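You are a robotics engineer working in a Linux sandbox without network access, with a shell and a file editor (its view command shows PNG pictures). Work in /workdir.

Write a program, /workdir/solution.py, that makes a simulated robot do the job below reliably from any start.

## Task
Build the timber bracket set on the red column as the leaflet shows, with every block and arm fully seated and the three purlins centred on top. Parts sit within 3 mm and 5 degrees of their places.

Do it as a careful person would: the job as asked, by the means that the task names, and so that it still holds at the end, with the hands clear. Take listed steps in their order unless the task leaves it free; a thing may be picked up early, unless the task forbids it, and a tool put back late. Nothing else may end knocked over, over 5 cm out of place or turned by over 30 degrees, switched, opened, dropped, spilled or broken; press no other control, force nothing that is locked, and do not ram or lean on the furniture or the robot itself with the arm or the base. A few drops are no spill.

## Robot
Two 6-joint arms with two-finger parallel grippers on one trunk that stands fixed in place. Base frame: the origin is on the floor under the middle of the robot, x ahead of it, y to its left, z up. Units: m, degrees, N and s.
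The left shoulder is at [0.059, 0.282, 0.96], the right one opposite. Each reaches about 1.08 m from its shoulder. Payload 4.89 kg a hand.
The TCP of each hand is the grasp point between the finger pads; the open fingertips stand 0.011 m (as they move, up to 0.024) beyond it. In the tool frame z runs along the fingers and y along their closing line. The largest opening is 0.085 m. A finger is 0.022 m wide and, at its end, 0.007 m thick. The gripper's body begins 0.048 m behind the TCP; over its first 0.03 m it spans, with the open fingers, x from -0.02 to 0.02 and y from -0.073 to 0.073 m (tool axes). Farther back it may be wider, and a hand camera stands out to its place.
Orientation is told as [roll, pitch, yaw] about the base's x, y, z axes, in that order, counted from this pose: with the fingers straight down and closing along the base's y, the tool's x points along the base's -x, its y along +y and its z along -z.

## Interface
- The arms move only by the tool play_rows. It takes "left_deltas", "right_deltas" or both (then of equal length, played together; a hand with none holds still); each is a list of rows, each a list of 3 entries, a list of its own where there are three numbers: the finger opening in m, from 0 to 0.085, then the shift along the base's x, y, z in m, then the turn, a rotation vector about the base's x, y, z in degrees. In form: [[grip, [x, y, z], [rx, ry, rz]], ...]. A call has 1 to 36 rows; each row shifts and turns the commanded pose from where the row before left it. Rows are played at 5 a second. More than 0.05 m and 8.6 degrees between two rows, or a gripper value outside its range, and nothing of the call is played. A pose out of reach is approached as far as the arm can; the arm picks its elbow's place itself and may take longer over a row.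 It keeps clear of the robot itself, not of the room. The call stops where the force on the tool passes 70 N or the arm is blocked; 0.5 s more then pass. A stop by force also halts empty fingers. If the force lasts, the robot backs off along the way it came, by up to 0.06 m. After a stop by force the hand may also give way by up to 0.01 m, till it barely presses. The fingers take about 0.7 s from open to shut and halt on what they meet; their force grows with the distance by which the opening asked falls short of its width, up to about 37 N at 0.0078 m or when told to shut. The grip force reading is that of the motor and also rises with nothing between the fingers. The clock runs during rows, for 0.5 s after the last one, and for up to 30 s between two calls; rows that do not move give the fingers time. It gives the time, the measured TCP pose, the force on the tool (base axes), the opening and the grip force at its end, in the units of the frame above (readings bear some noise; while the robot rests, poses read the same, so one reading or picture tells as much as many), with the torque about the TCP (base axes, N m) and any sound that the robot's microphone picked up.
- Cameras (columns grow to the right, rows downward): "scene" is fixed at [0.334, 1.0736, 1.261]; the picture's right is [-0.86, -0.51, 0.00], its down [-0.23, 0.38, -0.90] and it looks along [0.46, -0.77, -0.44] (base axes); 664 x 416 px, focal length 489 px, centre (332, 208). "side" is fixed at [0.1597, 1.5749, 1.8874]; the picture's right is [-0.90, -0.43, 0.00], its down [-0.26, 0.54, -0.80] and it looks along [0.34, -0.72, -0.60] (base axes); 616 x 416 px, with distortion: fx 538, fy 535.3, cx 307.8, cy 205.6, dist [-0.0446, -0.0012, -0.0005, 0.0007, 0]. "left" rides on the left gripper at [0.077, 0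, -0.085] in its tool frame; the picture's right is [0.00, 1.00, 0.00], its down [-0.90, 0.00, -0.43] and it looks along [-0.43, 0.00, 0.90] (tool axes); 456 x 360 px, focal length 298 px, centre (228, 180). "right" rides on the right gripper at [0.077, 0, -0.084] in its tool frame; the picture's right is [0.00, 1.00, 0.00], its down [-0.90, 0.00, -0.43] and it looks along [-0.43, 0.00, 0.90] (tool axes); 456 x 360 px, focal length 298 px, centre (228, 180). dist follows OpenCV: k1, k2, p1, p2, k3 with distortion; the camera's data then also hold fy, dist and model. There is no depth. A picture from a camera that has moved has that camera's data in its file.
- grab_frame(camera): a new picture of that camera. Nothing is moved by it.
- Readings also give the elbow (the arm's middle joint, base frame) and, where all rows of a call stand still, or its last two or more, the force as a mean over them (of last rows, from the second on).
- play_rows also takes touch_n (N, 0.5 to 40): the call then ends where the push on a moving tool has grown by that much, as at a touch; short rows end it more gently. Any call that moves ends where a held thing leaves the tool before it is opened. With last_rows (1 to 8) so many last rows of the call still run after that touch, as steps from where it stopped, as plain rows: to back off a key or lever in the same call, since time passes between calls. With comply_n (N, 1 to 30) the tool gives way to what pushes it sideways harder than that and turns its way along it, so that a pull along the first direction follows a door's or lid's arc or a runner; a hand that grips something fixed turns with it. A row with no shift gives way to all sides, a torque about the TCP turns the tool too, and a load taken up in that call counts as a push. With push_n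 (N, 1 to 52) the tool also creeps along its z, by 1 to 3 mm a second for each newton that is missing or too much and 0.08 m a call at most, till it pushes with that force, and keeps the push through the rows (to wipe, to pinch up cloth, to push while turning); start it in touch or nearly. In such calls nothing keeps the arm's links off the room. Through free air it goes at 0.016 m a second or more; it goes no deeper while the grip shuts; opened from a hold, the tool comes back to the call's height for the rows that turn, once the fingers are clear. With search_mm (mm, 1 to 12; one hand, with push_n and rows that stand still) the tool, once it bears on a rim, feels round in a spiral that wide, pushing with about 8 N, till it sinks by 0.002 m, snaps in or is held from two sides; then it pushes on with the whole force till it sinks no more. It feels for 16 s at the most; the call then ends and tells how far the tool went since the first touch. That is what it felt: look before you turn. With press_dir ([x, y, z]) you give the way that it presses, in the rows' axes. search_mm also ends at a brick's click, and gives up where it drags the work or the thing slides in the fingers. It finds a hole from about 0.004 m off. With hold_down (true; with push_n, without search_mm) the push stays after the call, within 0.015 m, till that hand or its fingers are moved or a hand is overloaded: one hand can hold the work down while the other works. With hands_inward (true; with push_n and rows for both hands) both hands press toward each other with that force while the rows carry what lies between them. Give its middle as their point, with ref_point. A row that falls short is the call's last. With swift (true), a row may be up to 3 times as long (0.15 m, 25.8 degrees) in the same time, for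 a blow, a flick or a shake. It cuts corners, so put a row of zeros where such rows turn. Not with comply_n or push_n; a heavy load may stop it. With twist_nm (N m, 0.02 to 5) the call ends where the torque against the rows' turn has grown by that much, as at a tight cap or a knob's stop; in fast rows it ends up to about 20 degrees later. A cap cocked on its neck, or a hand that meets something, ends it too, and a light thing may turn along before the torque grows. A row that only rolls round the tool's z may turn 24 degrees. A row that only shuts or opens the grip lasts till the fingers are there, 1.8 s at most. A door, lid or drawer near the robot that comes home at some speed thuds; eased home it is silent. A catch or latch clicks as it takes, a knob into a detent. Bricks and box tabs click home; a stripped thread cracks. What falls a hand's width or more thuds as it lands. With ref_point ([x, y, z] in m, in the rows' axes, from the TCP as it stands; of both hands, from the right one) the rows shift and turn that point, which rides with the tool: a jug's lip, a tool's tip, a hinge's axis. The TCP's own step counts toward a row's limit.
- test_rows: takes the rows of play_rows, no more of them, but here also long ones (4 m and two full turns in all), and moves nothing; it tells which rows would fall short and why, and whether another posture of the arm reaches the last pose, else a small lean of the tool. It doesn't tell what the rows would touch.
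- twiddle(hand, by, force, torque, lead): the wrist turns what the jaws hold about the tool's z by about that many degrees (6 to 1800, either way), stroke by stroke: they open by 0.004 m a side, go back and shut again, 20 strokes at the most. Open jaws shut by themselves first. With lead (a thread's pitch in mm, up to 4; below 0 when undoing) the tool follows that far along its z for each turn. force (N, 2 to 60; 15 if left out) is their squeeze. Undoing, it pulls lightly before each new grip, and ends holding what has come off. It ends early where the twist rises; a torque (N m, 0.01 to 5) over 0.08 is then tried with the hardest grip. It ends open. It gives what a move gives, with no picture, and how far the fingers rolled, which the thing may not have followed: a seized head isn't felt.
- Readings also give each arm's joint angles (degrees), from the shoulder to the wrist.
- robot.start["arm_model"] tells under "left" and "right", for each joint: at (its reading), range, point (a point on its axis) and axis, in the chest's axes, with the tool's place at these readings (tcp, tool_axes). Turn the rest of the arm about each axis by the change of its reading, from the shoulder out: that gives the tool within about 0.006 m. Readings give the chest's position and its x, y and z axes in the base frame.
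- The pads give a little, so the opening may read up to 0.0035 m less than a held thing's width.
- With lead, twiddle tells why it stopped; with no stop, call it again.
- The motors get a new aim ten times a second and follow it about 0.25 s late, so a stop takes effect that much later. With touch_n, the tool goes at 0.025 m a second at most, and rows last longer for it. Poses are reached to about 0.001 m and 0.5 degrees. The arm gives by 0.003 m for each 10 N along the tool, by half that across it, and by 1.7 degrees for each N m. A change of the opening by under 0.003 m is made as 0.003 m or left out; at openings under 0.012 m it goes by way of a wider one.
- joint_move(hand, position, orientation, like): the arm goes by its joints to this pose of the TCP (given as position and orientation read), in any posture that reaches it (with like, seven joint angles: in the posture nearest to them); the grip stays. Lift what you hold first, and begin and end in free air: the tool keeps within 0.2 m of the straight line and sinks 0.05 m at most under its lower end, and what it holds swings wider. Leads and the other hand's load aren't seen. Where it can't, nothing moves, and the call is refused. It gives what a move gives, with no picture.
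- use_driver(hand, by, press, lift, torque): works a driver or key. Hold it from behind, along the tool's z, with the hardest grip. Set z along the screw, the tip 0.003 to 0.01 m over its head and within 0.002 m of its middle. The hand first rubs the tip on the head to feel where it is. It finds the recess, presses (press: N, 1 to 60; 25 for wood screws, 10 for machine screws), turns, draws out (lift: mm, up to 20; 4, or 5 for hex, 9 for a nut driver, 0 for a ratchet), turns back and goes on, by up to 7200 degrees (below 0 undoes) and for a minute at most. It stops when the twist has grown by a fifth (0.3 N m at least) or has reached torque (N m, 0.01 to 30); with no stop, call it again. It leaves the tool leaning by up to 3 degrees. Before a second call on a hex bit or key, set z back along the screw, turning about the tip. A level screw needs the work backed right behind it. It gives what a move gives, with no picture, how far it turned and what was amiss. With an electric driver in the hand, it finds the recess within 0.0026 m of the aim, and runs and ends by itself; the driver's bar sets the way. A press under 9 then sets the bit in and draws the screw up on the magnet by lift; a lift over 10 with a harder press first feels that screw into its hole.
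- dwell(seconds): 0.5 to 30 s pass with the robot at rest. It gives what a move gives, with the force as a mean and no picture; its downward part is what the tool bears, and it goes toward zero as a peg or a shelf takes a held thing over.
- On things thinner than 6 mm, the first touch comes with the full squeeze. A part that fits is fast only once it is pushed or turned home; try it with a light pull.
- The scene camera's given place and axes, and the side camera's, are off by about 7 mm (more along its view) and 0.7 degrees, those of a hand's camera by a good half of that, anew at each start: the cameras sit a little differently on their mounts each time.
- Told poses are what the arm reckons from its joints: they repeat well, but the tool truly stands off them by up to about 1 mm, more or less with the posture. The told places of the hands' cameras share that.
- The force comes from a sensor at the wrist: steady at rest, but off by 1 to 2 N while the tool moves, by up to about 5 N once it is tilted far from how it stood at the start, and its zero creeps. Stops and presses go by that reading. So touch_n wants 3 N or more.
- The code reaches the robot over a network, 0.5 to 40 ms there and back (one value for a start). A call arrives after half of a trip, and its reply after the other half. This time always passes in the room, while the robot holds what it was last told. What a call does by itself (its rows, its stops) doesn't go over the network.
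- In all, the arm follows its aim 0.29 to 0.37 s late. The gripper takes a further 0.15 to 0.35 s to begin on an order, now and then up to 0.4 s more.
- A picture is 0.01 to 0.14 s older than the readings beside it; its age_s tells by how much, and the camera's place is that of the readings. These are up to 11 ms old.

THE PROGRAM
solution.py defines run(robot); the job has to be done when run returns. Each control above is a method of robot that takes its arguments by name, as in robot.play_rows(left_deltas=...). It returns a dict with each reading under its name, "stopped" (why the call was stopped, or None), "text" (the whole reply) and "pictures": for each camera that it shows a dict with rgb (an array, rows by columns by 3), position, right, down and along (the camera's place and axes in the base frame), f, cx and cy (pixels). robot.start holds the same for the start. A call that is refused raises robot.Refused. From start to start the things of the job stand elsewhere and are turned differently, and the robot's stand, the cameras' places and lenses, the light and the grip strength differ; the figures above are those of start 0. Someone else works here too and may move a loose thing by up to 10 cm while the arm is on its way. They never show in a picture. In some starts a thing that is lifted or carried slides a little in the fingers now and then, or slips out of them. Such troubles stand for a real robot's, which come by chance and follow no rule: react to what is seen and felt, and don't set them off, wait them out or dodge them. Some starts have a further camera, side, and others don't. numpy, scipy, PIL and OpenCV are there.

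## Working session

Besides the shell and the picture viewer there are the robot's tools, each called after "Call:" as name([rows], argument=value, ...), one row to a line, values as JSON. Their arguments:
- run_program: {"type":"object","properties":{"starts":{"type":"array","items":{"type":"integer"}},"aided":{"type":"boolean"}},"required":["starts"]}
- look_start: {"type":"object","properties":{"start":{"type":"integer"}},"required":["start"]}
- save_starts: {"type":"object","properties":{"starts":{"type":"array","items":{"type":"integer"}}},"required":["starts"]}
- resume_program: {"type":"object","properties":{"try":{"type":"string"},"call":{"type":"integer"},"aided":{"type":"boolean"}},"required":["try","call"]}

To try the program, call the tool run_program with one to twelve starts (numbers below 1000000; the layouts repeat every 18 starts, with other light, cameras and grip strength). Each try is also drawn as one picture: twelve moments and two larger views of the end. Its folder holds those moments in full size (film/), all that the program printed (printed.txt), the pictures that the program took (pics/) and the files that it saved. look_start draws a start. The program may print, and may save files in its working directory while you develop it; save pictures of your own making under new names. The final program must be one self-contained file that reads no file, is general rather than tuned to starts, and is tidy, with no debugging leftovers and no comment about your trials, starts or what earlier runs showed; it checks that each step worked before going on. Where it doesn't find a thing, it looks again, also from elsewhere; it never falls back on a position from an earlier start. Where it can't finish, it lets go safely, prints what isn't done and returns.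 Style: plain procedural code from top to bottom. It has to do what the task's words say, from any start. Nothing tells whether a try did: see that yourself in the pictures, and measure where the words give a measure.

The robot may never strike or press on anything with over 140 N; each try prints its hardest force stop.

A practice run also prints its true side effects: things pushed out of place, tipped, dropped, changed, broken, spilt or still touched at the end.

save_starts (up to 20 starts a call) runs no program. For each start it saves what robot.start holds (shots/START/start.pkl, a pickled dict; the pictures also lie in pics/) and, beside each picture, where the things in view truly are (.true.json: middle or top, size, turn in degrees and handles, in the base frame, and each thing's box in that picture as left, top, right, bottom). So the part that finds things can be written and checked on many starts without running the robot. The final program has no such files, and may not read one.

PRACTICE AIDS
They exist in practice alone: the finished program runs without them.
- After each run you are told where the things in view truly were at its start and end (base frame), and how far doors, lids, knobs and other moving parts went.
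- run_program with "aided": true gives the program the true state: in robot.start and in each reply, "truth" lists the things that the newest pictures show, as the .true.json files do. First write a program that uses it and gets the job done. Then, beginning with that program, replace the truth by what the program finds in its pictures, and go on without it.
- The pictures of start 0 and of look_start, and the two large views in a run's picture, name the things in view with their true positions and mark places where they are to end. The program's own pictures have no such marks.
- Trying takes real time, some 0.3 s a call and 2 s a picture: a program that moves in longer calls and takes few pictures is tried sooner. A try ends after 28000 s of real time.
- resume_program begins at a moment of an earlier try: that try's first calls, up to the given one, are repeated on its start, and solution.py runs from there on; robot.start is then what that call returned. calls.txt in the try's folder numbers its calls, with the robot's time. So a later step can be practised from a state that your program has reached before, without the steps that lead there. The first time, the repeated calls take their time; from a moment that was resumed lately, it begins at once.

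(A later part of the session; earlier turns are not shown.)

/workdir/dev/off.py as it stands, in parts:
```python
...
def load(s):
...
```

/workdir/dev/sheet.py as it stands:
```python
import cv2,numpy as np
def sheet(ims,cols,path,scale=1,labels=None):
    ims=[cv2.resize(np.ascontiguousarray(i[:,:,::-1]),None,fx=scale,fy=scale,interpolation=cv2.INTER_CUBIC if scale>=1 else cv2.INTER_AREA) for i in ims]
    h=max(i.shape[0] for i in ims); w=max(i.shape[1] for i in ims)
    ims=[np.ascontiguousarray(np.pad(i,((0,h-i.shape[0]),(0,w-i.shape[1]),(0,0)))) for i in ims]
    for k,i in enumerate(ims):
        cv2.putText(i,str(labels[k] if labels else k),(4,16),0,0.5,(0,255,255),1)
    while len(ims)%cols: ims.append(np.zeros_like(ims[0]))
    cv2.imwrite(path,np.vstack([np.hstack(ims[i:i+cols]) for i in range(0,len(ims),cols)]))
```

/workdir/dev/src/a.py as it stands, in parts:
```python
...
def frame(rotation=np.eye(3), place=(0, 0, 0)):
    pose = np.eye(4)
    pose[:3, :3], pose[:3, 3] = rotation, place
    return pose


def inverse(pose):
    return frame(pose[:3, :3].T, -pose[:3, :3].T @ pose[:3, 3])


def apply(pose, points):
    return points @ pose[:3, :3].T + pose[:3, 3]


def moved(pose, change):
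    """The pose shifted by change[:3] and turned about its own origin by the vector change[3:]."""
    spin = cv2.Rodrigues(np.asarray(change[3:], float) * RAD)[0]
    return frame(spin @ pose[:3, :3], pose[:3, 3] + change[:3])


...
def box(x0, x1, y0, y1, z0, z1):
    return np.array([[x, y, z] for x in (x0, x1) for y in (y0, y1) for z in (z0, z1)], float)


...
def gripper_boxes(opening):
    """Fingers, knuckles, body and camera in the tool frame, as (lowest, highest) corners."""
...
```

```bash
cd /workdir/dev; cat src/e.py
```

```text
# ---------------------------------------------------------------- looking about

def sweep(hand, spots):
    """Pictures straight down on these spots of the bench; after each trouble from slightly other places."""
    make_way_for(hand)
    views = []
    for spot in spots + 25 * np.sin(np.array([2, 3]) * world.troubles):
        travel(hand, viewpoint(hand, np.array([*spot, world.bench]), 370, 160, 25), 85)
        views.append(snapshot(hand))
    return views


def sweep_round(place):
    return sweep("left" if place[1] > 100 else "right", place[:2] + [(-90, -70), (-90, 70), (50, 70), (50, -70)])


def sweep_bench():
    views = []
    for hand, rows in (("left", (200, 390, 580, 770)), ("right", (20, -170, -360))):
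        views += sweep(hand, [(700, y) for y in rows] + [(920, y) for y in rows[::-1]])
    return views


def column_hand():
    return "left" if world.column.pose[1, 3] > 0 else "right"


def circle(hand, height):
    """Leads a camera round the column, and stops at four places."""
    make_way_for(hand)
    for twist, tilt in ((90, 10), (0, -12), (-80, 10), (-150, 25)):
        travel(hand, viewpoint(hand, world.column.pose[:3, 3] + [0, 0, height], 250, twist, tilt), 85)
        yield


def explore():
    """Finds the column, calibrates both cameras on it, finds the parts and charts the bench."""
    overview = sweep_bench()
    balance_colours(overview)
    find_column(overview)
    adjust(overview)
    find_parts(overview, fallen=False)
    chart_bench(overview)
    adjust([snapshot(hand) for hand in ("right", "left") for _ in circle(hand, 30)] + overview)
    search(overview)
    chart_bench(overview)


def support_of(thing, fits):
    """How well these fits bear a thing out; 1 if it was not in sight."""
    mine = [found for found in fits if found.thing is thing]
    return np.average([f.support for f in mine], weights=[f.size for f in mine]) if mine else 1


def search(views):
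    """Gives up the loose parts that these views do not bear out, and looks in them for all that is lost."""
    fits = [found for view in views for found in study(view)]
    for thing in things("loose"):
        if support_of(thing, fits) < 0.7:
            thing.state = "lost"
    find_parts(views, fallen=True)


def search_anywhere(views):
    """Searches these views for parts that lie flat, then for those that do not. One may have fallen into its seat."""
    search(views)
    for kind in missing_kinds():
        for thing in things("lost"):
            if thing.kind == kind and not find_stray(thing, views):
                break
    for thing, step in product(things("loose"), STEPS):
        if thing.kind == step[0] and step in open_steps() and is_seated(thing, step):
            thing.state, thing.step = "built", step


def look_for_lost():
    """Looks round the places where parts were last known, then round the column, and then over the whole bench."""
    for hand in SIDE:
        withdraw(hand)
    for thing in things("lost"):
        if thing.state == "lost" and thing.pose[0, 3] > 0:
            search_anywhere(sweep_round(thing.pose[:3, 3]))
    if things("lost"):
        search_anywhere([snapshot(column_hand()) for _ in circle(column_hand(), 120)])
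    if things("lost"):
        search_anywhere(sweep_bench())
    if things("lost"):
        raise Trouble("not found: " + ", ".join(missing_kinds()))


# ---------------------------------------------------------------- taking and leaving parts

def grip(hand, grasp):
    """Shuts the fingers, and tells whether they hold the part by its width."""
    play(hand, [tcp(hand)], 0)
    return abs(opening_of(hand) - grasp.width) < 4


def backed(tool, distance):
    """A grasp, raised as steeply as its fingers can pass the part."""
    return frame(tool[:3, :3], tool[:3, 3] + distance * unit([0, 0, 1] - tool[2, 1] * tool[:3, 1]))


def pick(thing, plan):
    hand, opening, tool = plan.hand, plan.opening, plan.grip @ plan.grasp.tool
    make_way_for(hand)
    travel(hand, backed(thing.pose @ tool, LIFT), opening)
    fits = look(hand)
    if not seen(thing, fits) or support_of(thing, fits) < 0.7:
        thing.state = "lost"
        raise Trouble(f"a {thing.kind} is not where it was")
    shift(hand, difference(backed(thing.pose @ tool, LIFT - 6), tool_of(hand)), opening)
    if shift(hand, difference(thing.pose @ tool, tool_of(hand)), opening, touch_n=6) or not grip(hand, plan.grasp):
        play(hand, [tcp(hand)], opening)
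        play(hand, [backed(tcp(hand), LIFT)], opening)
        thing.state = "lost"
        raise Trouble(f"the fingers missed a {thing.kind}")
    thing.pose = thing.pose @ plan.grip
    note_held(thing, hand, plan.grasp)
    carry(thing, [0, 0, LIFT, 0, 0, 0])


def check_held(thing):
    if opening_of(thing.hand) < thing.grasp.width - 4:
        play(thing.hand, [tcp(thing.hand)], 0, still=6)
    if opening_of(thing.hand) < 8:
        note_standing(thing, "lost", pose_of(thing), ON_BENCH)
        raise Trouble(f"a {thing.kind} slipped out of the fingers")


def check_seen(thing):
    if not seen(thing, look(thing.hand)):
        raise Trouble(f"the {thing.kind} has shifted in the fingers")


def carry(thing, change, **options):
    """Shifts the hand that holds a part; gives why it was stopped, or None."""
    stopped = shift(thing.hand, change, 0, **options)
    check_held(thing)
    return stopped


def way_to(thing, pose):
    """The change of the hand that takes a held part to a pose."""
    return difference(pose @ inverse(thing.pose), tool_of(thing.hand))


def bring(thing, pose):
    try:
        travel(thing.hand, pose @ inverse(thing.pose), 0)
    finally:
        check_held(thing)


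def can_leave(thing, pose):
    """Whether the hand can let a part go at this pose, as it now sits in the fingers."""
    tool, points = pose @ inverse(thing.pose), np.vstack([obstacles(), overhangs()])
    return strain(thing.hand, tool) < 1.1 and clearance(thing.hand, tool, thing.grasp.width + 7, points) > 0.5


def let_go(thing, state, pose, doubt):
    hand, opening = thing.hand, thing.grasp.width + 7
    play(hand, [tcp(hand)], opening)
    note_standing(thing, state, pose, doubt)
    shift(hand, [0, 0, LIFT / 2, 0, 0, 0], opening, stride=4, still=0)
    shift(hand, [0, 0, LIFT / 2, 0, 0, 0], opening)


def set_down(thing, pose):
    """Lowers a held part till it touches the bench. It then counts as lost, so that it is found anew."""
    bring(thing, raised(pose, LIFT))
    look(thing.hand)
    carry(thing, way_to(thing, raised(pose, LIFT - 8)))
    carry(thing, [0, 0, 7 - LIFT, 0, 0, 0], stride=3, touch_n=3)
    let_go(thing, "lost", pose, ON_BENCH)


def put_away(thing):
    """Sets a held part down on free bench, upright if the grasp allows."""
    for lie in lies_of(thing.kind):
        for spot, twin in product(islice(free_spots(thing, lie), 0, 150, 5), likenesses(thing.kind)):
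            if points_down(spot @ twin @ inverse(thing.pose)) and can_leave(thing, spot @ twin):
                return set_down(thing, spot @ twin)
    raise Trouble(f"there is no room for the {thing.kind}")


def skew_for(thing):
    """The least skew with which a hand can take a part from where it lies, or None."""
    return next((skew for skew in (0, 20, -20, 35, -35) if plan_move(thing, thing.pose, None, skew=skew)), None)


def move_aside(thing, lie=np.eye(3), seats=(), limit=20):
    """Puts a part on free bench, from where a hand can take it on to one of these seats. Tells whether it could."""
    skew = skew_for(thing)
    for spot in islice(free_spots(thing, lie), 0, 0 if skew is None else 200, 5):
        if not seats or any(plan_move(thing, spot, seat, limit) for seat in seats):
            if plan := plan_move(thing, thing.pose, spot, skew=skew):
                pick(thing, plan)
                set_down(thing, plan.goal)
                return True
    return False


def clear_round(thing):
    """Takes away the nearest loose part that hems this one in. Tells whether there was one."""
    gaps = [(gap_between(bounds_of(thing), apply(inverse(thing.pose), apply(other.pose, MODELS[other.kind].body))), other)
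            for other in things("loose") if other is not thing]
    return any(gap < 21 and move_aside(other) for gap, other in sorted(gaps, key=lambda entry: entry[0]))


# ---------------------------------------------------------------- righting a fallen part

def is_upright(thing):
    return "purlin" in thing.kind or thing.pose[2, 2] > 0.85


def top_of(thing):
    return apply(thing.pose, MODELS[thing.kind].corners)[:, 2].max()


def is_astray(thing):
    """Whether a loose part does anything but stand on the bench."""
    return not is_upright(thing) or top_of(thing) > world.bench + MODELS[thing.kind].high[2] + 5


def meeting(thing, taker):
    """A grasp for the other hand on a held part's upper side, and a pose of the part at which both hands can meet."""
    giver, points = inverse(thing.pose), obstacles()
    fingers = apply(giver, np.vstack([lattice(low, high) for low, high in gripper_boxes(thing.grasp.width + 16)]))
    ways = []
    for grasp, twin in product(grasps_of(thing.kind), likenesses(thing.kind)):
        tool = twin @ grasp.tool
        if tool[2, 2] < -0.8 and tool[:3, 2] @ giver[:3, 2] > -0.8:
            gap = gap_between(gripper_boxes(grasp.width + 20), apply(inverse(tool), fingers))
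            ways += [(grasp.cost + (30 - gap) / 4, grasp, twin)] if gap > 12 else []
    places = GRID[::24, ::24][cv2.erode(np.uint8(world.free), np.ones((31, 31)))[::24, ::24] > 0]
    places = places[np.linalg.norm(places - world.column.pose[:2, 3], axis=1) > 190]
    places = sorted(places, key=lambda place: np.linalg.norm(place - [600, 0]))[:15]
    for _, grasp, twin in sorted(ways, key=lambda way: way[0])[:60:3]:
        one, two = giver[:3, 2], (twin @ grasp.tool)[:3, 2]
        up, across = -unit(one + two), SIDE[taker] * unit(one - two)
        for height, lean, yaw, place in product((140, 260), (0, -35), (0, 30, -30, 55, -55), places):
            pose = frame(turn(y=lean, z=yaw) @ [np.cross(across, up), across, up], [*place, world.bench + height])
            tools = [(hand, pose @ tool @ frame(place=(0, 0, back))) for back in (0, -100)
                     for hand, tool in ((thing.hand, giver), (taker, twin @ grasp.tool))]
            if all(strain(*tool) < 0.5 for tool in tools) and all(clearance(*tool, 50, points) > 20 for tool in tools) \
                    and gap_to(bounds_of(thing), pose, points) > 25:
                return grasp, twin, pose
    raise Trouble(f"the hands cannot pass the {thing.kind}")


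def pass_over(thing):
    """Passes a held part to the other hand, which takes it from its upper side."""
    giver, taker = thing.hand, other_hand(thing.hand)
    grasp, twin, pose = meeting(thing, taker)
    back, opening, loose = frame(place=(0, 0, -100)), grasp.width + 20, thing.grasp.width + 16
    bring(thing, pose)
    check_seen(thing)
    tool = pose_of(thing) @ twin @ grasp.tool
    travel(taker, tool @ back, opening)
    stopped = play(taker, [tool @ frame(place=(0, 0, -30))], opening) or play(taker, [tool], opening, touch_n=6)
    if stopped or not grip(taker, grasp):
        play(taker, [tcp(taker)], opening)
        play(taker, [tool @ back], opening)
        make_way_for(giver)
        check_held(thing)
        raise Trouble(f"the {taker} hand missed the {thing.kind}")
    play(giver, [tcp(giver)], loose)
    note_standing(thing, "loose", pose_of(thing) @ twin, spread_of(2, 2, 2, 1, 1, 1))
    note_held(thing, taker, grasp)
    play(giver, [tcp(giver) @ back], loose, stride=15)
    make_way_for(taker)


def set_upright(thing):
    """Makes one move toward standing a part up. A block may first be laid on its side; a long part changes hands."""
    is_block = "block" in thing.kind
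    if (is_upright(thing) or is_block and thing.pose[2, 2] > -0.5) and move_aside(thing):
        return
    if is_block:
        stands = list(islice(free_spots(thing), 0, 20, 5))
        if any(move_aside(thing, lie, stands, 12) for lie in (turn(x=90, z=-150), turn(y=-90, z=-60))):
            return
    elif not is_upright(thing) and (skew := skew_for(thing)) is not None:
        pick(thing, plan_move(thing, thing.pose, None, skew=skew))
        pass_over(thing)
        return put_away(thing)
    if not clear_round(thing):
        raise Trouble(f"a fallen {thing.kind} is out of reach")


# ---------------------------------------------------------------- joining

HOVER = 1.0  # how far over its seat a part is let go, so that the hand never bears on the stack
NUDGES = [(0, 0), (0, 0.4), (0, -0.4), (0.5, 0), (-0.5, 0), (0, 0.8), (0, -0.8)]  # along and across, try by try


def drawn_seat(step):
    """A step's place, as the leaflet has it."""
    return world.column.pose @ frame(turn(z=step[4]), step[1:4])


def nearest_twin(kind, pose, goal):
    """Of the poses that look like this one, the nearest to the goal."""
    return min((pose @ twin for twin in likenesses(kind)), key=lambda twin: np.abs(twin - goal)[:3, :3].max())


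def misfit(thing, step):
    """The change from a step's drawn seat to a part's pose."""
    return difference(nearest_twin(thing.kind, thing.pose, drawn_seat(step)), drawn_seat(step))


def is_seated(thing, step):
    off = misfit(thing, step)
    if "purlin" in thing.kind and abs(off[:3] @ thing.pose[:3, 0]) > 2:
        return False
    return abs(off[2]) < 1.5 and np.hypot(*off[3:5]) < 3.5 and abs(off[5]) < 4 and np.hypot(*off[:2]) < 3


def is_uppermost(thing):
    later = [other for other in things("built") if STEPS.index(other.step) > STEPS.index(thing.step)]
    return not any((covers(thing, 0) & covers(other, 0)).any() for other in later)


def true_seat(step):
    """Where a step's part fits the parts under it as they stand, the corners of those joints, and how far they sag."""
    seat, local = drawn_seat(step), inverse(drawn_seat(step))
    rows, wanted, corners, sag = [], [], [], 0
    for other in things("fixed", "built"):
        drawn = drawn_seat(other.step) if other.state == "built" else other.pose
        offset = local @ nearest_twin(other.kind, other.pose, drawn) @ inverse(drawn) @ seat
        theirs, model = apply(local @ drawn, MODELS[other.kind].corners), MODELS[step[0]]
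        low, high = np.maximum(model.low, theirs.min(0)), np.minimum(model.high, theirs.max(0))
        if (high - low > 1).all():
            joint = box(*np.c_[low, high].ravel())
            shifts = apply(offset, joint) - joint
            for axis in (1,) if other.kind == "bearing block" else (0, 1):
                rows += [[1 - axis, axis, (axis * x - (1 - axis) * y) * RAD] for x, y, _ in joint]
                wanted += list(shifts[:, axis])
            corners.append(joint)
            sag = max(sag, abs(shifts[:, 2].mean()))
    x, y, yaw = np.linalg.lstsq(np.vstack([rows, np.diag([0.1, 0.1, 0.4])]), np.r_[wanted, 0, 0, 0], rcond=None)[0]
    return SimpleNamespace(pose=seat @ frame(turn(z=yaw), (x, y, 0)), joint=np.vstack(corners), sag=sag)


def loosen_stack():
    """Allows for the loose stack having turned or shifted as a whole, and each of its parts a little by itself."""
    whole = np.zeros((len(world.doubt), 6))
    for thing in things("built"):
        whole[thing.entry] = lever(thing.pose, raised(world.column.pose, 60))
        world.doubt[thing.entry, thing.entry] += spread_of(0.1, 0.1, 0.03, 0.03, 0.03, 0.15)
    world.doubt += whole @ spread_of(0.15, 0.15, 0, 0.05, 0.05, 0.3) @ whole.T


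def level_stack():
    """Takes it that the built parts rest level on each other, till a picture says otherwise."""
    info, fits = spread_of(0, 0, 5, 7, 7, 0), []
    for thing in things("built"):
        rows = np.zeros((6, len(world.doubt)))
        rows[:, thing.entry], rows[:, world.column.entry] = np.eye(6), -np.eye(6)
        fits.append(SimpleNamespace(rows=rows, info=info, pull=-info @ misfit(thing, thing.step)))
    learn(fits)


def over_joint(step):
    seat = true_seat(step)
    return raised(seat.pose, step[5] + 3 + seat.sag)


def line_up(thing, step, aim):
    """Brings a held part to rest just over its joint, landing anew till it is exact: the arm moves in coarse steps.

    Gives the upward force on the hand while the part hangs free.
    """
    hand = thing.hand
    if not can_leave(thing, true_seat(step).pose @ aim):
        raise Trouble(f"the {thing.kind} has slid too far in the fingers")
    if carry(thing, way_to(thing, over_joint(step) @ aim), touch_n=5):
        raise Trouble(f"something lies in the way of the {thing.kind}")
    unloaded = upward_force(hand)
    for attempt in range(25):
        change = way_to(thing, over_joint(step) @ aim)
        goal = moved(tcp(hand), change * (0.6 if attempt > 2 and np.abs(change).max() < 1 else 1))
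        top = within_reach(hand, moved(goal, np.array([0, 0, 30, 0, 0, -6 * np.sign(posture(hand, goal).twist)])))
        play(hand, [top, top, goal], 0)
        check_held(thing)
        check_seen(thing)
        seat = true_seat(step)
        if not can_leave(thing, seat.pose @ aim):
            raise Trouble(f"the {thing.kind} has slid too far in the fingers")
        error = apply(over_joint(step), seat.joint) - apply(pose_of(thing) @ inverse(aim), seat.joint)
        if np.abs(error[:, :2]).max() < 0.15 + 0.012 * attempt and np.ptp(error[:, 2]) < 0.8 \
                and abs(error[:, 2].mean()) < 1.5:
            return unloaded
    raise Trouble(f"the {thing.kind} could not be lined up")


def lower(thing, step, aim, unloaded):
    """Lowers a lined-up part past each rim of its joint. Tells whether it went home without bearing on the stack."""
    rims, limit = (30, 15, 9) if step[5] == 30 else (step[5],), 1.5 if any(step[1:3]) else 3
    for stage, height in enumerate([rim - 2.5 for rim in rims] + [HOVER]):
        seat = true_seat(step)
        change = way_to(thing, raised(seat.pose, height) @ aim)
        stopped = carry(thing, change if stage else change * [0, 0, 1, 0, 0, 0], stride=2, touch_n=4)
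        loosen_stack()
        check_seen(thing)
        caught = stopped or upward_force(thing.hand) > unloaded + limit
        if caught and way_to(thing, seat.pose @ aim)[2] < -0.7 or true_seat(step).sag > seat.sag + 1:
            return False
    return True


def square_up(thing, step, twin):
    """Eases a part that is home, and the loose stack with it, back toward the drawn place."""
    goal, corners = raised(drawn_seat(step), HOVER) @ twin, MODELS[thing.kind].corners
    drift = np.abs(apply(goal, corners) - apply(pose_of(thing), corners))[:, :2].max()
    if drift > 0.8:
        carry(thing, way_to(thing, goal) * min(1, 1.2 / drift), touch_n=3)
        loosen_stack()
        check_seen(thing)


def insert(thing, step, goal):
    """Sets a held part in. A block aims outward along its arm: caught on its tenon's outer edge, it would tip the arm."""
    twin = inverse(drawn_seat(step)) @ nearest_twin(thing.kind, drawn_seat(step), goal)
    outward = np.clip(turn(z=step[4])[:2, 0] @ step[1:3], -1.1, 1.1)
    level_stack()
    bring(thing, raised(true_seat(step).pose, step[5] + 33) @ twin)
    for along, across in NUDGES:
        aim = frame(place=(outward + along, across, 0)) @ twin
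        check_seen(thing)
        unloaded = line_up(thing, step, aim)
        if lower(thing, step, aim, unloaded):
            break
        carry(thing, way_to(thing, raised(drawn_seat(step), step[5] + 33) @ twin) * [0, 0, 1, 0, 0, 0], stride=4)
        level_stack()
    else:
        raise Trouble(f"the {thing.kind} does not go in")
    square_up(thing, step, twin)
    thing.step, landed = step, pose_of(thing) @ inverse(twin)
    let_go(thing, "built", frame(turn(z=yaw_of(landed)), [*landed[:2, 3], drawn_seat(step)[2, 3]]),
           spread_of(0.4, 0.4, 0.1, 0.1, 0.1, 0.6))
    loosen_stack()
    if not seen(thing, look(thing.hand)):
        thing.state = "lost"
    elif not is_seated(thing, step):
        thing.state = "loose"
    if thing.state != "built":
        raise Trouble(f"the {thing.kind} did not stay in its seat")


def advance(step):
    """Makes the next move toward a step: clears the way, rights or fetches a part, or sets it in."""
    seat, kind = drawn_seat(step), step[0]
    coming = np.vstack([apply(raised(seat, -drop), MODELS[kind].body) for drop in (0, LIFT / 2, LIFT)])
    if astray := [thing for thing in things("loose") if is_astray(thing)]:
        return set_upright(max(astray, key=top_of))
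    for other in things("loose"):
        if other.kind != kind and np.linalg.norm(other.pose[:2, 3] - seat[:2, 3]) < 280:
            if not plan_move(other, other.pose, None, 7, coming=coming) and move_aside(other):
                return
    ready = sorted((t for t in things("loose") if t.kind == kind), key=lambda t: np.linalg.norm(t.pose[:2, 3] - seat[:2, 3]))
    for thing in ready:
        if not (easiest := plan_move(thing, None, seat)):
            raise Trouble(f"no hand can reach the seat of the {kind}")
        plan = plan_move(thing, thing.pose, seat, easiest.cost + 4)
        if not plan and move_aside(thing, seats=[seat], limit=easiest.cost + 1.5):
            return
        if plan := plan or plan_move(thing, thing.pose, seat):
            pick(thing, plan)
            return insert(thing, step, plan.goal)
    if not any(map(clear_round, ready)):
        raise Trouble(f"no {kind} is within reach")


def inspect():
    """Looks at the set from all round. An uppermost part that is gone counts as lost, one out of place as loose."""
    loosen_stack()
    level_stack()
    for thing in things("built"):
        along = np.r_[thing.pose[:3, 0], 0, 0, 0] * ("purlin" in thing.kind)
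        world.doubt[thing.entry, thing.entry] += 5 ** 2 * np.outer(along, along)
    fits = [found for _ in circle(column_hand(), 150) for found in look(column_hand())]
    for thing in sorted(things("built"), key=lambda thing: -STEPS.index(thing.step)):
        if is_uppermost(thing) and support_of(thing, fits) < 0.5:
            thing.state = "lost"
        elif is_uppermost(thing) and not is_seated(thing, thing.step):
            thing.state = "loose"


def open_steps():
    return [step for step in STEPS if step not in [thing.step for thing in things("built")]]


def build():
    """Makes move after move. The set is inspected after each trouble, and when it is complete."""
    inspected = True
    for _ in range(150):
        try:
            if things("held"):
                put_away(things("held")[0])
            elif world.column.state == "lost":
                explore()
            elif things("lost"):
                look_for_lost()
            elif not inspected:
                inspect()
                inspected = True
            elif open_steps():
                advance(open_steps()[0])
                inspected = bool(open_steps())
            else:
                return
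        except (Trouble, world.robot.Refused) as trouble:
            print(trouble)
            inspected, world.troubles = not things("built"), world.troubles + 1
            if world.troubles > 15:
                return


def clear_hands():
    """Sets down what is still held, at the worst right under the hand, and parks both arms."""
    for thing in things("held"):
        with suppress(Trouble, world.robot.Refused):
            put_away(thing)
    for thing in things("held"):
        shift(thing.hand, [0, 0, world.bench - pose_of(thing)[2, 3], 0, 0, 0], 0, touch_n=3)
        let_go(thing, "lost", pose_of(thing), ON_BENCH)
    for hand in SIDE:
        with suppress(Trouble, world.robot.Refused):
            withdraw(hand)
            park(hand)


def run(robot):
    begin(robot)
    build()
    clear_hands()
    for step in open_steps():
        print(f"Not done: step {STEPS.index(step) + 1}, the {step[0]} at x {step[1]} mm, y {step[2]} mm on the column.")
```

```bash
cd /workdir/dev; cat src/z.py; cat off.py; cat inject.txt; cat x9.txt; cat fake.py
```

```text
# ---- DEV LOGGING
import sys, pickle, time, os
np.set_printoptions(precision=2, suppress=True, linewidth=220)
_log = open("dev.txt", "w"); _n = [0]; _calls = [0]; os.makedirs("ov", exist_ok=True); _stat = dict(line=0, fail=0, reloc=0)
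def say(*a): print("[%d %.0f]" % (_calls[0], world.reply.get("clock", 0)), *a, file=_log, flush=True)
def draw(view, scale=2):
    im = cv2.resize(np.clip(view.image * 1.25, 0, 255).astype(np.uint8), None, fx=scale, fy=scale, interpolation=cv2.INTER_CUBIC)
    cam = camera_of(view)
    shown = [(t.kind, inverse(cam) @ pose_of(t)) for t in world.things if t.state != "lost" and (t.state != "held" or t.hand == view.hand)]
    for o in outlines_of(view, shown) if shown else []:
        for p in o.spots:
            x, y = np.round((p + .5) * scale - .5).astype(int); im[y:y + 2, x:x + 2] = (0, 255, 255)
    return im
_o = dict(globals())
def state(small=False):
    return {k: v for k, v in vars(world).items() if k not in ("robot", "view", "png") + (("free", "rise") if small else ())} | {"reply": {k: v for k, v in world.reply.items() if k != "pictures"}}
def view_of(hand, picture):
    pickle.dump((hand, picture | {"rgb": cv2.imencode(".png", picture["rgb"])[1]}, state(True)), open("ov/%03d.pkl" % _n[0], "wb"))
    return _o["view_of"](hand, picture)
def snapshot(hand):
    _calls[0] += 1; _n[0] += 1; world.view = _o["snapshot"](hand); world.view.n = _n[0]; return world.view
def dump(name): pickle.dump(state(), open(name, "wb"))
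def look(hand):
    fits = _o["look"](hand)
    f = sys._getframe(1); f = f.f_back if f.f_code.co_name == "check_seen" else f
    _stat["line"] += f.f_code.co_name == "line_up"
    say("look", _n[0], f.f_code.co_name, "sway", world.arms[hand].sway)
    for x in fits:
        if x.thing.state == "held" or x.support < .75 or x.surprise > 15:
            say("     %-9s %-5s sup %.2f size %3.0f surp %5.1f" % (x.thing.kind[:9], x.thing.state, x.support, x.size, x.surprise), x.change)
    t = world.arms[hand].held
    if t is not None and getattr(world, "cur", None) and t.kind == world.cur[0]:
        seat = true_seat(world.cur)
        say("   held", difference(t.pose, inverse(t.grasp.tool))[::2], "%.1f" % difference(t.pose, inverse(t.grasp.tool))[4], "off seat", difference(nearest_twin(t.kind, pose_of(t), seat.pose), seat.pose), "sag %.2f" % seat.sag)
    cv2.imwrite("ov/%03d.jpg" % _n[0], draw(world.view)[..., ::-1], [1, 85])
    return fits
def relocate(view, found, fits):
    before = found.thing.pose; r = _o["relocate"](view, found, fits)
    if r: _stat["reloc"] += 1; say("RELOCATE", found.thing.kind, found.thing.state, "sup %.2f" % found.support, difference(found.thing.pose, before))
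    return r
def play(hand, poses, opening, **options):
    robot = world.robot
    class Counting:
        Refused = robot.Refused
        def play_rows(self, **k): _calls[0] += 1; return robot.play_rows(**k)
    world.robot = Counting()
    try: r = _o["play"](hand, poses, opening, **options)
    finally: world.robot = robot
    f = sys._getframe(1)
    while f.f_code.co_name in ("shift", "carry", "travel"): f = f.f_back
    say("play", hand, f.f_code.co_name, len(poses), tcp(hand)[:3, 3], "err", np.abs(difference(poses[-1], tcp(hand))).max().round(1), "F", np.array(world.reply.get(hand + "_mean force", world.reply[hand + "_wrist_force"])), "w %.1f" % opening_of(hand), r or "")
    return r
def desc(p):
    g = p.grasp.tool; tip = g[:3, 3] + fingertip(p.grasp.width) * g[:3, 2]
    return '%s t%d o%d h%d c%.1f open %d' % (p.hand, round(np.arctan2(-g[0, 2], -g[2, 2]) / RAD), round(tip[0]), tip[2], p.cost, p.opening)
def pick(thing, plan):
    say("PICK", sys._getframe(1).f_code.co_name, thing.kind, thing.pose[:3, 3], desc(plan)); return _o["pick"](thing, plan)
def lower(*a):
    r = _o["lower"](*a)
    if not r: _stat["fail"] += 1; say("LOWER FAILED")
    return r
def advance(step):
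    world.cur = step; dump("w%04d.pkl" % _calls[0]); say("STEP", STEPS.index(step), step)
    return _o["advance"](step)
def search_anywhere(views):
    lost = things("lost"); before = {id(t): t.pose for t in world.things}; _o["search_anywhere"](views)
    for t in world.things:
        if any(t is l for l in lost) or t.state == "lost" or np.abs(t.pose - before[id(t)]).max() > 3: say("SEARCH", views[0].n, t.kind, t.state, t.pose[:3, 3], t.pose[2, :3], "was", before[id(t)][:3, 3])
    if len(views) < 8:
        for v in views: cv2.imwrite("ov/%03d.jpg" % v.n, draw(v)[..., ::-1], [1, 85])
def find_stray(thing, views):
    t0 = time.process_time(); r = _o["find_stray"](thing, views); say("STRAY", thing.kind, r, "%.0fs" % (time.process_time() - t0)); return r
def inspect():
    was = things("built"); _o["inspect"](); say("INSPECT", [(t.kind, t.state, misfit(t, t.step)) for t in was if t.state != "built"])
class Trouble(Exception):
    def __init__(self, *a): super().__init__(*a); say("TROUBLE", *a)
def explore():
    _o["explore"](); say("explored", world.column.pose[:3, 3], missing_kinds())
def run(robot):
    try: _o["run"](robot)
    finally:
        dump("wend.pkl")
        for t in things("built"): say("END", t.kind, misfit(t, t.step))
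        print("built", len(things("built")), "pictures", _n[0], _stat)
import pickle,glob,json,time,sys
for f in 'abcd': exec(compile(open(f'/workdir/dev/src/{f}.py').read(),f+'.py','exec'))
from sheet import sheet
np.set_printoptions(precision=2,suppress=True,linewidth=200)
def load(s):
    d=glob.glob(f'/workdir/runs/0[01][09]_start{s}')[0]
    log=pickle.load(open(d+'/log.pkl','rb'))
    begin(SimpleNamespace(start=pickle.load(open(f'/workdir/shots/{s}/start.pkl','rb'))))
    vs=[]
    for tag,hand,T,pic in log:
        world.reply={hand+'_position':T[:3,3]/1000,hand+'_orientation':Rotation.from_matrix(T[:3,:3]@DOWN).as_euler('xyz',degrees=True),hand+'_grip_width':.085}
        v=view_of(hand,pic); v.tag=tag; v.rgb=pic['rgb']; vs.append(v)
    return vs
def draw(view,things=None,scale=2,held=True):
    im=cv2.resize(np.clip(view.image,0,255).astype(np.uint8),None,fx=scale,fy=scale,interpolation=cv2.INTER_CUBIC)
    cam=camera_of(view)
    things=world.things if things is None else things
    shown=[(t.kind,inverse(cam)@pose_of(t,cam)) for t in things]
    for o in outlines_of(view,shown):
        for p in o.spots[::2]:
            x,y=np.round((p+.5)*scale-.5).astype(int); im[y,x]=(0,255,255)
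    return im
def plan_pic(vs):
    top=plan_view(vs,world.bench+13)
    im=(np.dstack([top.wood,top.bench*.4+top.wood*.6,top.orange])*255).astype(np.uint8)
    im=cv2.resize(im,None,fx=2,fy=2,interpolation=cv2.INTER_NEAREST)
    for t in world.things:
        c=apply(t.pose,MODELS[t.kind].corners)[:,:2]
        h=cv2.convexHull(np.round(((c-GRID[0,0])[:,::-1]/CELL+.25)*2).astype(np.int32))
        cv2.polylines(im,[h],True,(255,0,0),1)
        cv2.putText(im,t.kind[:7]+' %.2f'%getattr(t,'sup',0),tuple(h[0,0].tolist()),0,.35,(255,255,255),1)
    return im

def restore(s):
    vars(world).update(pickle.load(open(f'/workdir/dev/w{s}.pkl','rb')))
def shot(run,n):
    hand,pic,st=pickle.load(open(f'/workdir/runs/{run}/ov/{n:03d}.pkl','rb')); vars(world).update(st)
    pic['rgb']=cv2.imdecode(pic['rgb'],1); return view_of(hand,pic)
exec(compile(open('/workdir/dev/src/e.py').read(),'e.py','exec'))
def say(*a): print(*a)
def scene(run,ns):
    vars(world).update(pickle.load(open(sorted(glob.glob(f'/workdir/runs/{run}/w*.pkl'))[0],'rb')))
    return [shot(run,n) for n in ns]
def draw(view, scale=2, only=None):
    im = cv2.resize(np.clip(view.image * 1.25, 0, 255).astype(np.uint8), None, fx=scale, fy=scale, interpolation=cv2.INTER_CUBIC)
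    cam = camera_of(view); ts=[t for t in world.things if t.state != "lost" and (t.state != "held" or t.hand == view.hand)]
    for t,o in zip(ts,outlines_of(view, [(t.kind, inverse(cam) @ pose_of(t)) for t in ts])):
        for p in o.spots if only is None or t is only else []:
            x, y = np.round((p + .5) * scale - .5).astype(int); im[y:y + 2, x:x + 2] = (0, 255, 255)
    return im
def crops(views,spot,only=None,r=60,scale=4,name='a'):
    out=[]
    for v in views:
        im=np.pad(draw(v,scale,only),((r*scale,)*2,(r*scale,)*2,(0,0)))
        x,y=(np.clip(pixels(v,apply(inverse(camera_of(v)),spot)),0,v.size)*scale).astype(int)
        out.append(im[y:y+2*r*scale,x:x+2*r*scale])
    while len(out)%4: out.append(out[0]*0)
    cv2.imwrite(f'/workdir/dev/{name}.png',np.vstack([np.hstack(out[k:k+4]) for k in range(0,len(out),4)])[...,::-1])
_todo = {}
def begin(robot):
    _o["begin"](robot); world.rng = np.random.default_rng(int(robot.start["pictures"]["left"]["rgb"].sum()) + SEED)
    for k in world.rng.choice(20, COUNT, replace=False):
        modes = [m for m in MODES if not (m == "top" and "block" not in STEPS[k][0] or m == "side" and "purlin" in STEPS[k][0])]
        _todo[int(k)] = str(world.rng.choice(modes))
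    print(sorted(_todo.items()))
def drop(thing, step, mode):
    rng, hand, pts = world.rng, thing.hand, obstacles(); spots = list(islice(free_spots(thing), 0, 300, 4))
    for _ in range(3000):
        yaw = turn(z=rng.uniform(0, 360)); spot = spots[rng.integers(len(spots))][:3, 3]
        if mode == "side": pose = frame(yaw @ turn(x=rng.choice([-1, 1]) * rng.uniform(58, 75)), spot + [0, 0, rng.uniform(70, 140)])
        if mode == "top": pose = frame(yaw @ turn(y=rng.choice([-1, 1]) * rng.uniform(105, 135)), spot + [0, 0, rng.uniform(100, 200)])
        if mode == "plate": pose = frame(yaw, world.column.pose[:3, 3] + turn(z=rng.uniform(0, 360)) @ [rng.uniform(45, 75), 0, rng.uniform(100, 240)])
        if mode == "stack": pose = frame(turn(z=rng.normal(0, 15)) @ drawn_seat(step)[:3, :3], drawn_seat(step)[:3, 3] + [*rng.normal(0, 12, 2), step[5] + rng.uniform(25, 45)])
        if mode == "pile": pose = frame(yaw, rng.choice(things("loose") or [world.column]).pose[:3, 3] + [*rng.normal(0, 10, 2), rng.uniform(70, 150)])
        tool = pose @ inverse(thing.pose)
        if strain(hand, tool) < .5 and clearance(hand, tool, 70, pts) > 12 and gap_to(bounds_of(thing), pose, pts) > 12: break
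    else: return
    bring(thing, pose); say("DROP", mode, thing.kind, pose[:3, 3]); play(hand, [tcp(hand)], min(85, thing.grasp.width + 25)); play(hand, [tcp(hand)], 0)
    world.troubles = 0; check_held(thing)
def insert(thing, step, goal):
    if STEPS.index(step) in _todo: drop(thing, step, _todo.pop(STEPS.index(step)))
    return _o["insert"](thing, step, goal)
def run(robot):
    vars(world).update(pickle.load(open('/workdir/runs/020_start2/w0196.pkl','rb')))
    world.robot, world.reply = robot, robot.start
    def pic(name):
        p = robot.grab_frame(camera="scene")["pictures"]["scene"]; pickle.dump((p, tcp("left"), opening_of("left")), open(name + ".pkl", "wb"))
    pic("contact")
    shift("left", [0, 0, 120, 0, 0, 0], 50)
    for k, yaw in enumerate((-59 + 90, -59, -59 - 90)):
        travel("left", frame(turn(z=yaw) @ DOWN, (500, 800, 1010)), 50); pic("side%d" % k)
# dry run of planning and routes without pictures
from off import *
exec(compile(open('/workdir/dev/src/e.py').read(),'e.py','exec'))
class Fake:
    Refused=RuntimeError
    def play_rows(self,**k):
        hand='left' if 'left_deltas' in k else 'right'; T=tcp(hand)
        for g,d,r in k[hand+'_deltas']:
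            assert np.linalg.norm(d)<=.05 and np.linalg.norm(r)<=8.6,(d,r)
            T=moved(T,np.r_[np.array(d)*1000,r]); p=posture(hand,T)
            if p.stretch>815 or abs(p.twist)>174: print('   LIMIT',hand,round(p.stretch),round(p.twist),sys._getframe(2).f_code.co_name)
            self.rows+=1
        self.rows+=3
        r=dict(world.reply); r[hand+'_position']=T[:3,3]/1000; r[hand+'_orientation']=Rotation.from_matrix(T[:3,:3]@DOWN).as_euler('xyz',degrees=True)
        r[hand+'_grip_width']=g if g else self.w/1000; r['stopped']=None
        return r
def look(hand): return [SimpleNamespace(thing=t,support=1,size=100,surprise=0,change=np.zeros(6)) for t in world.things]
_pick=pick
def desc(p):
    g=p.grasp.tool; tip=g[:3,3]+fingertip(p.grasp.width)*g[:3,2]
    return '%s%d,%d,%d c%.1f%s'%(p.hand[0].upper(),round(np.arctan2(-g[0,2],-g[2,2])/RAD),round(tip[0]),tip[2],p.cost,'n' if p.opening<p.grasp.width+10 else '')
def pick(thing,plan):
    world.robot.w=plan.grasp.width; out.append(('ASIDE ' if sys._getframe(1).f_code.co_name!='advance' else '')+desc(plan)+(' skew' if plan.opening==85 else '')); _pick(thing,plan)
last=[0]; _route=route
def route(*a):
    last[0]=a; return _route(*a)
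import off; off.route=route
if __name__=='__main__':
  for s in eval(sys.argv[1]):
    restore(s); world.robot=Fake(); world.robot.rows=0; world.reply=pickle.load(open(f'/workdir/shots/{s}/start.pkl','rb')); t0=time.time(); out=[]
    try:
        for hand in ("right", "left"):
            make_way_for(hand)
            for twist, tilt in ((90, 10), (0, -12), (-80, 10), (-150, 25)):
                travel(hand, viewpoint(hand, world.column.pose[:3, 3] + [0, 0, 30], 250, twist, tilt), 85)
        for k in range(40):
            for t in things('lost'): t.state='loose'
            if not open_steps(): break
            step=open_steps()[0]; advance(step)
        inspect(); out.append('open %d'%len(open_steps()))
    except Trouble as e:
        out.append('TROUBLE %s %s'%(e,step)); pickle.dump(({k:v for k,v in vars(world).items() if k!='robot'},last[0],step),open(f'/tmp/f{s}.pkl','wb'))
    print(s,world.column.pose[:2,3].round(),'%.0fs cpu %.0fs sim'%(time.time()-t0,world.robot.rows/5),' | '.join(out),flush=True)
```

```bash
cd /workdir/dev; export OMP_NUM_THREADS=1 OPENBLAS_NUM_THREADS=1; cat > x10.py <<'E'
from off import *
outs=[]
for n in ('contact','side0','side1','side2'):
    p,T,op=pickle.load(open(f'/workdir/runs/021_start2/{n}.pkl','rb'))
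    cam=frame(np.c_[p['right'],p['down'],p['along']],1000*np.array(p['position']))
    S=3
    im=cv2.resize(p['rgb'],None,fx=S,fy=S,interpolation=cv2.INTER_CUBIC)
    def px(P):
        q=apply(inverse(cam)@T,P); return ((p['f']*q[...,:2]/q[...,2:]+[p['cx'],p['cy']])*S)
    for a,b in gripper_boxes(op):
        c=box(a[0],b[0],a[1],b[1],a[2],b[2]); u=px(c).round().astype(int)
        for i in range(8):
            for k in (1,2,4):
                if not i&k: cv2.line(im,tuple(u[i].tolist()),tuple(u[i|k].tolist()),(0,255,255),1)
    c=px(np.array([0,0,-80.])).astype(int); print(n,c/S,T[:3,3],op)
    r=330 if n!='contact' else 330
    im=np.pad(im,((r,r),(r,r),(0,0)))
    outs.append(im[c[1]:c[1]+2*r,c[0]:c[0]+2*r])
cv2.imwrite('a.png',np.vstack([np.hstack(outs[:2]),np.hstack(outs[2:])])[...,::-1])
E
python3 x10.py
```

```text
contact [319.33 151.  ] [906.7  90.8 775.8] 49.9
side0 [360.33 205.  ] [ 499.2  800.6 1010.8] 49.9
side1 [358.67 206.  ] [ 500.2  800.8 1009.8] 49.9
side2 [358.67 207.33] [ 500.1  800.8 1009.4] 49.9
```

View /workdir/dev/a.png

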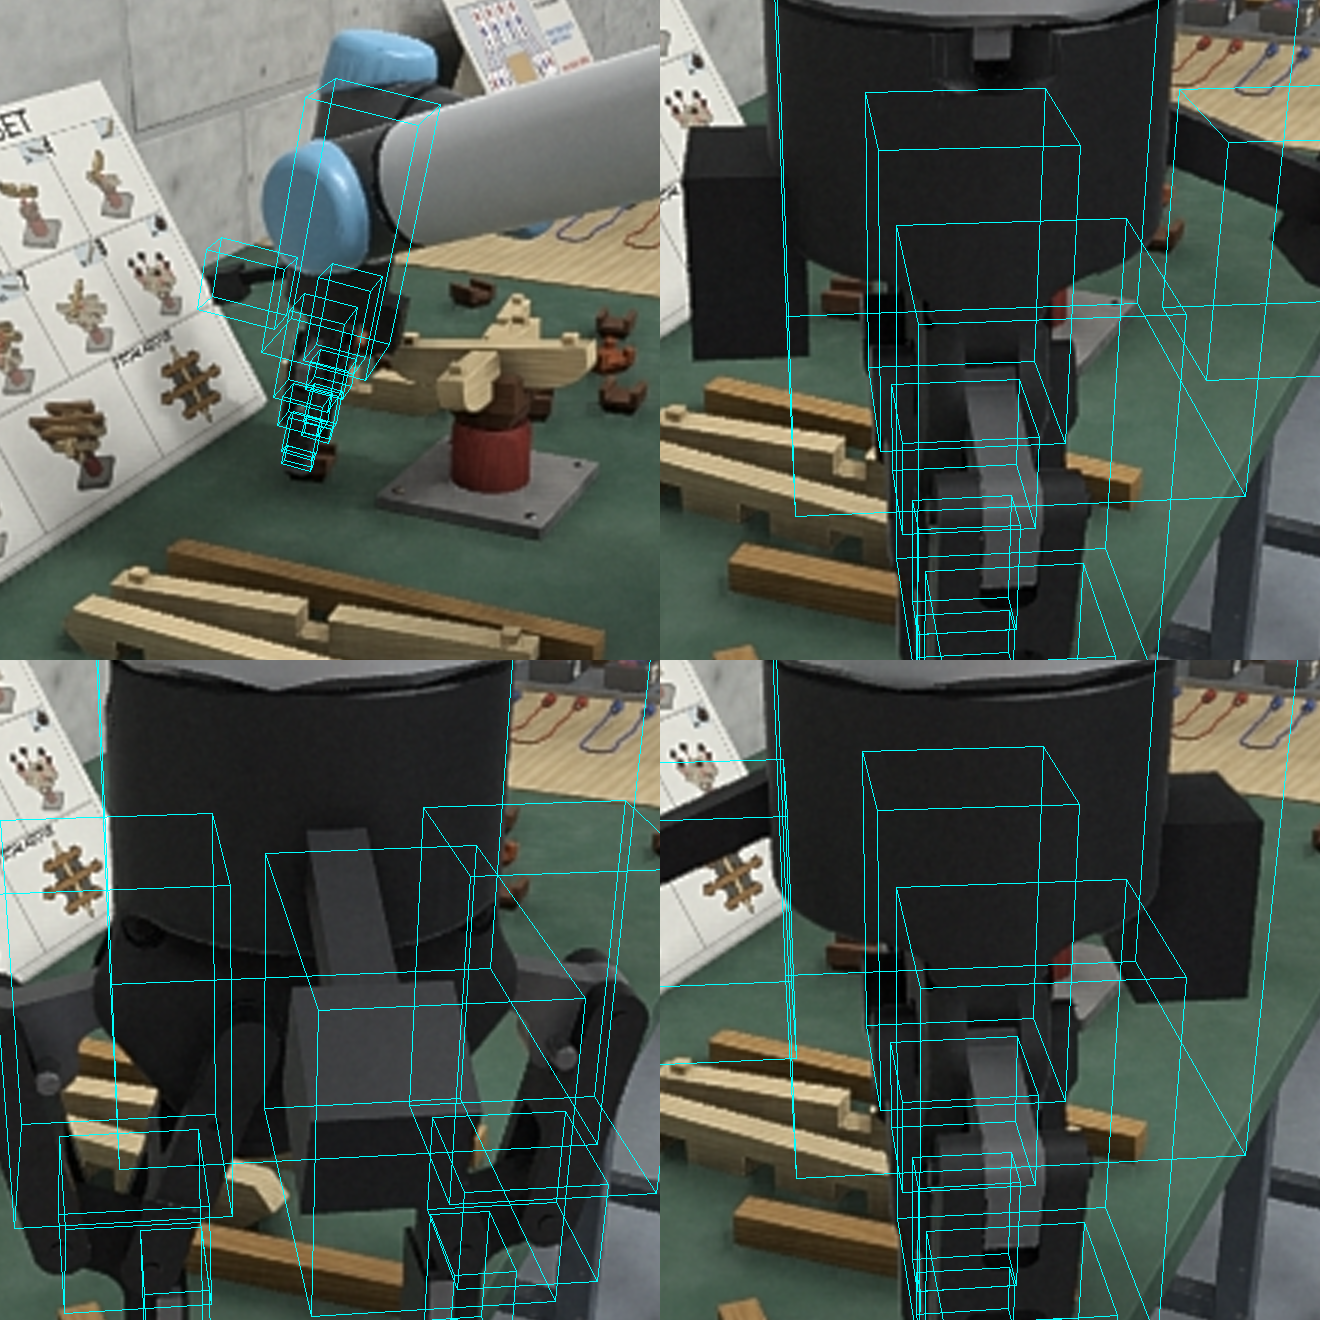

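```bash
cd /workdir/dev; export OMP_NUM_THREADS=1 OPENBLAS_NUM_THREADS=1; cat > x10.py <<'E'
from off import *
outs=[]
for n in ('side0','side2'):
    p,T,op=pickle.load(open(f'/workdir/runs/021_start2/{n}.pkl','rb'))
    im=np.clip((p['rgb']/255.)**0.5*255,0,255).astype(np.uint8)
    outs.append(cv2.resize(im[90:330,230:530],None,fx=3,fy=3,interpolation=cv2.INTER_CUBIC))
cv2.imwrite('a.png',np.hstack(outs)[...,::-1])
E
python3 x10.py
```

```text
(no output)
```

View /workdir/dev/a.png

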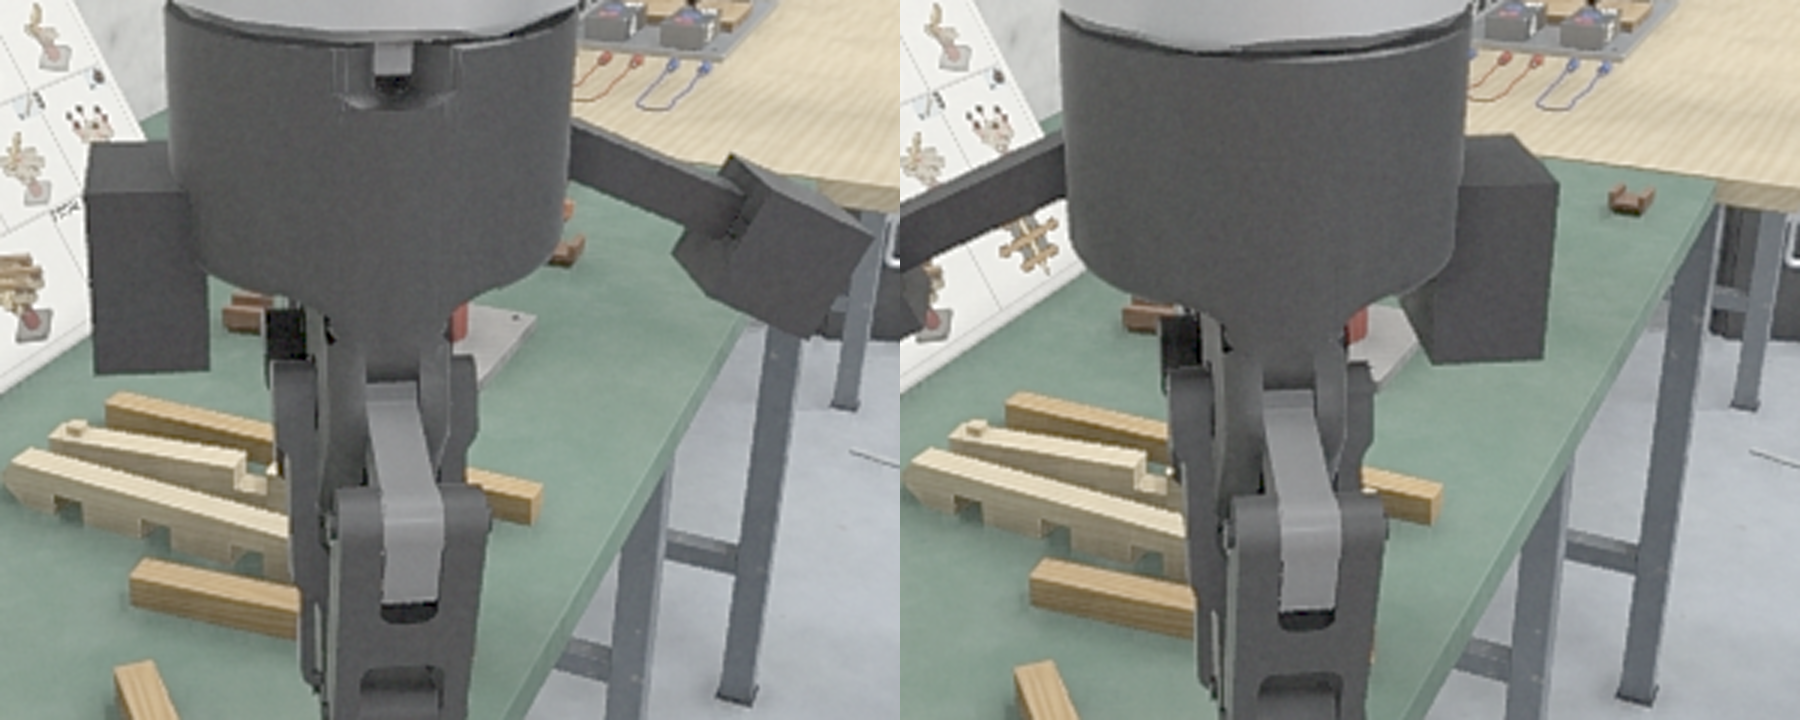

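```bash
cd /workdir/dev; export OMP_NUM_THREADS=1 OPENBLAS_NUM_THREADS=1; cat > x10.py <<'E'
from off import *
from scipy.optimize import least_squares
D={n:pickle.load(open(f'/workdir/runs/021_start2/{n}.pkl','rb')) for n in ('side0','side1','side2')}
def proj(n,P,dc):
    p,T,op=D[n]; cam=moved(frame(np.c_[p['right'],p['down'],p['along']],1000*np.array(p['position'])),dc)
    q=apply(inverse(cam)@T,np.array(P,float)); return (p['f']*q[...,:2]/q[...,2:]+[p['cx'],p['cy']]-[230,90])*3
for n in D:
    p,T,op=D[n]; print(n,apply(inverse(T),1000*np.array(p['position'])))
def res(v):
    x0,x1,h,z0,z1=v[:5]; dc=v[5:]
    s=np.sign(apply(inverse(D['side0'][1]),1000*np.array(D['side0'][0]['position']))[1])
    r=[proj('side0',[x0,s*h,z0],dc)-(87,194),proj('side0',[x0,s*h,z1],dc)-(95,374),proj('side0',[x1,s*h,z1],dc)-(209,369),proj('side0',[x0,-s*h,z0],dc)-(91,143),
       proj('side2',[x0,-s*h,z0],dc)-(658,182),proj('side2',[x0,-s*h,z1],dc)-(643,357),proj('side2',[x1,-s*h,z1],dc)-(533,363),proj('side2',[x0,s*h,z0],dc)-(612,135)]
    return np.r_[np.ravel(r)/2,dc/[7,7,7,.7,.7,.7]]
o=least_squares(res,np.r_[-55,-35,12,-130,-85,np.zeros(6)]); print(o.x,o.fun)
print(np.sqrt(np.diag(np.linalg.inv(o.jac.T@o.jac))))
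dc=o.x[5:]
print('camera',proj('side0',[77,0,-85],dc))
outs=[]
for n in D:
    p,T,op=D[n]; im=np.clip((p['rgb']/255.)**0.5*255,0,255).astype(np.uint8)
    im=cv2.resize(im[90:416,230:530],None,fx=3,fy=3,interpolation=cv2.INTER_CUBIC)
    x0,x1,h,z0,z1=o.x[:5]
    for a,b in list(gripper_boxes(op))+[((x0,-h,z0),(x1,h,z1))]:
        c=box(a[0],b[0],a[1],b[1],a[2],b[2]); u=proj(n,c,dc).round().astype(int)
        for i in range(8):
            for k in (1,2,4):
                if not i&k: cv2.line(im,tuple(u[i].tolist()),tuple(u[i|k].tolist()),(0,255,255),1)
    outs.append(im)
cv2.imwrite('a.png',np.hstack(outs[:2])[...,::-1])
E
python3 x10.py
```

```text
side0 [ -40.11  268.2  -203.24]
side1 [ 268.67   42.9  -203.3 ]
side2 [  41.23 -267.41 -205.64]
[ -50.78  -30.37   14.7  -117.92  -83.82   -3.52   -1.29   -0.03   -0.11   -0.12   -0.3 ] [-0.98 -0.27  0.72 -0.16  0.43  0.07 -0.11  0.12  0.31  0.43 -0.78  0.26  0.43 -0.28  0.04 -0.17 -0.5  -0.18 -0.   -0.16 -0.17 -0.42]
[1.31 0.82 0.64 7.84 8.21 3.57 6.5  7.   0.48 0.35 0.46]
camera [757.15 309.73]
```

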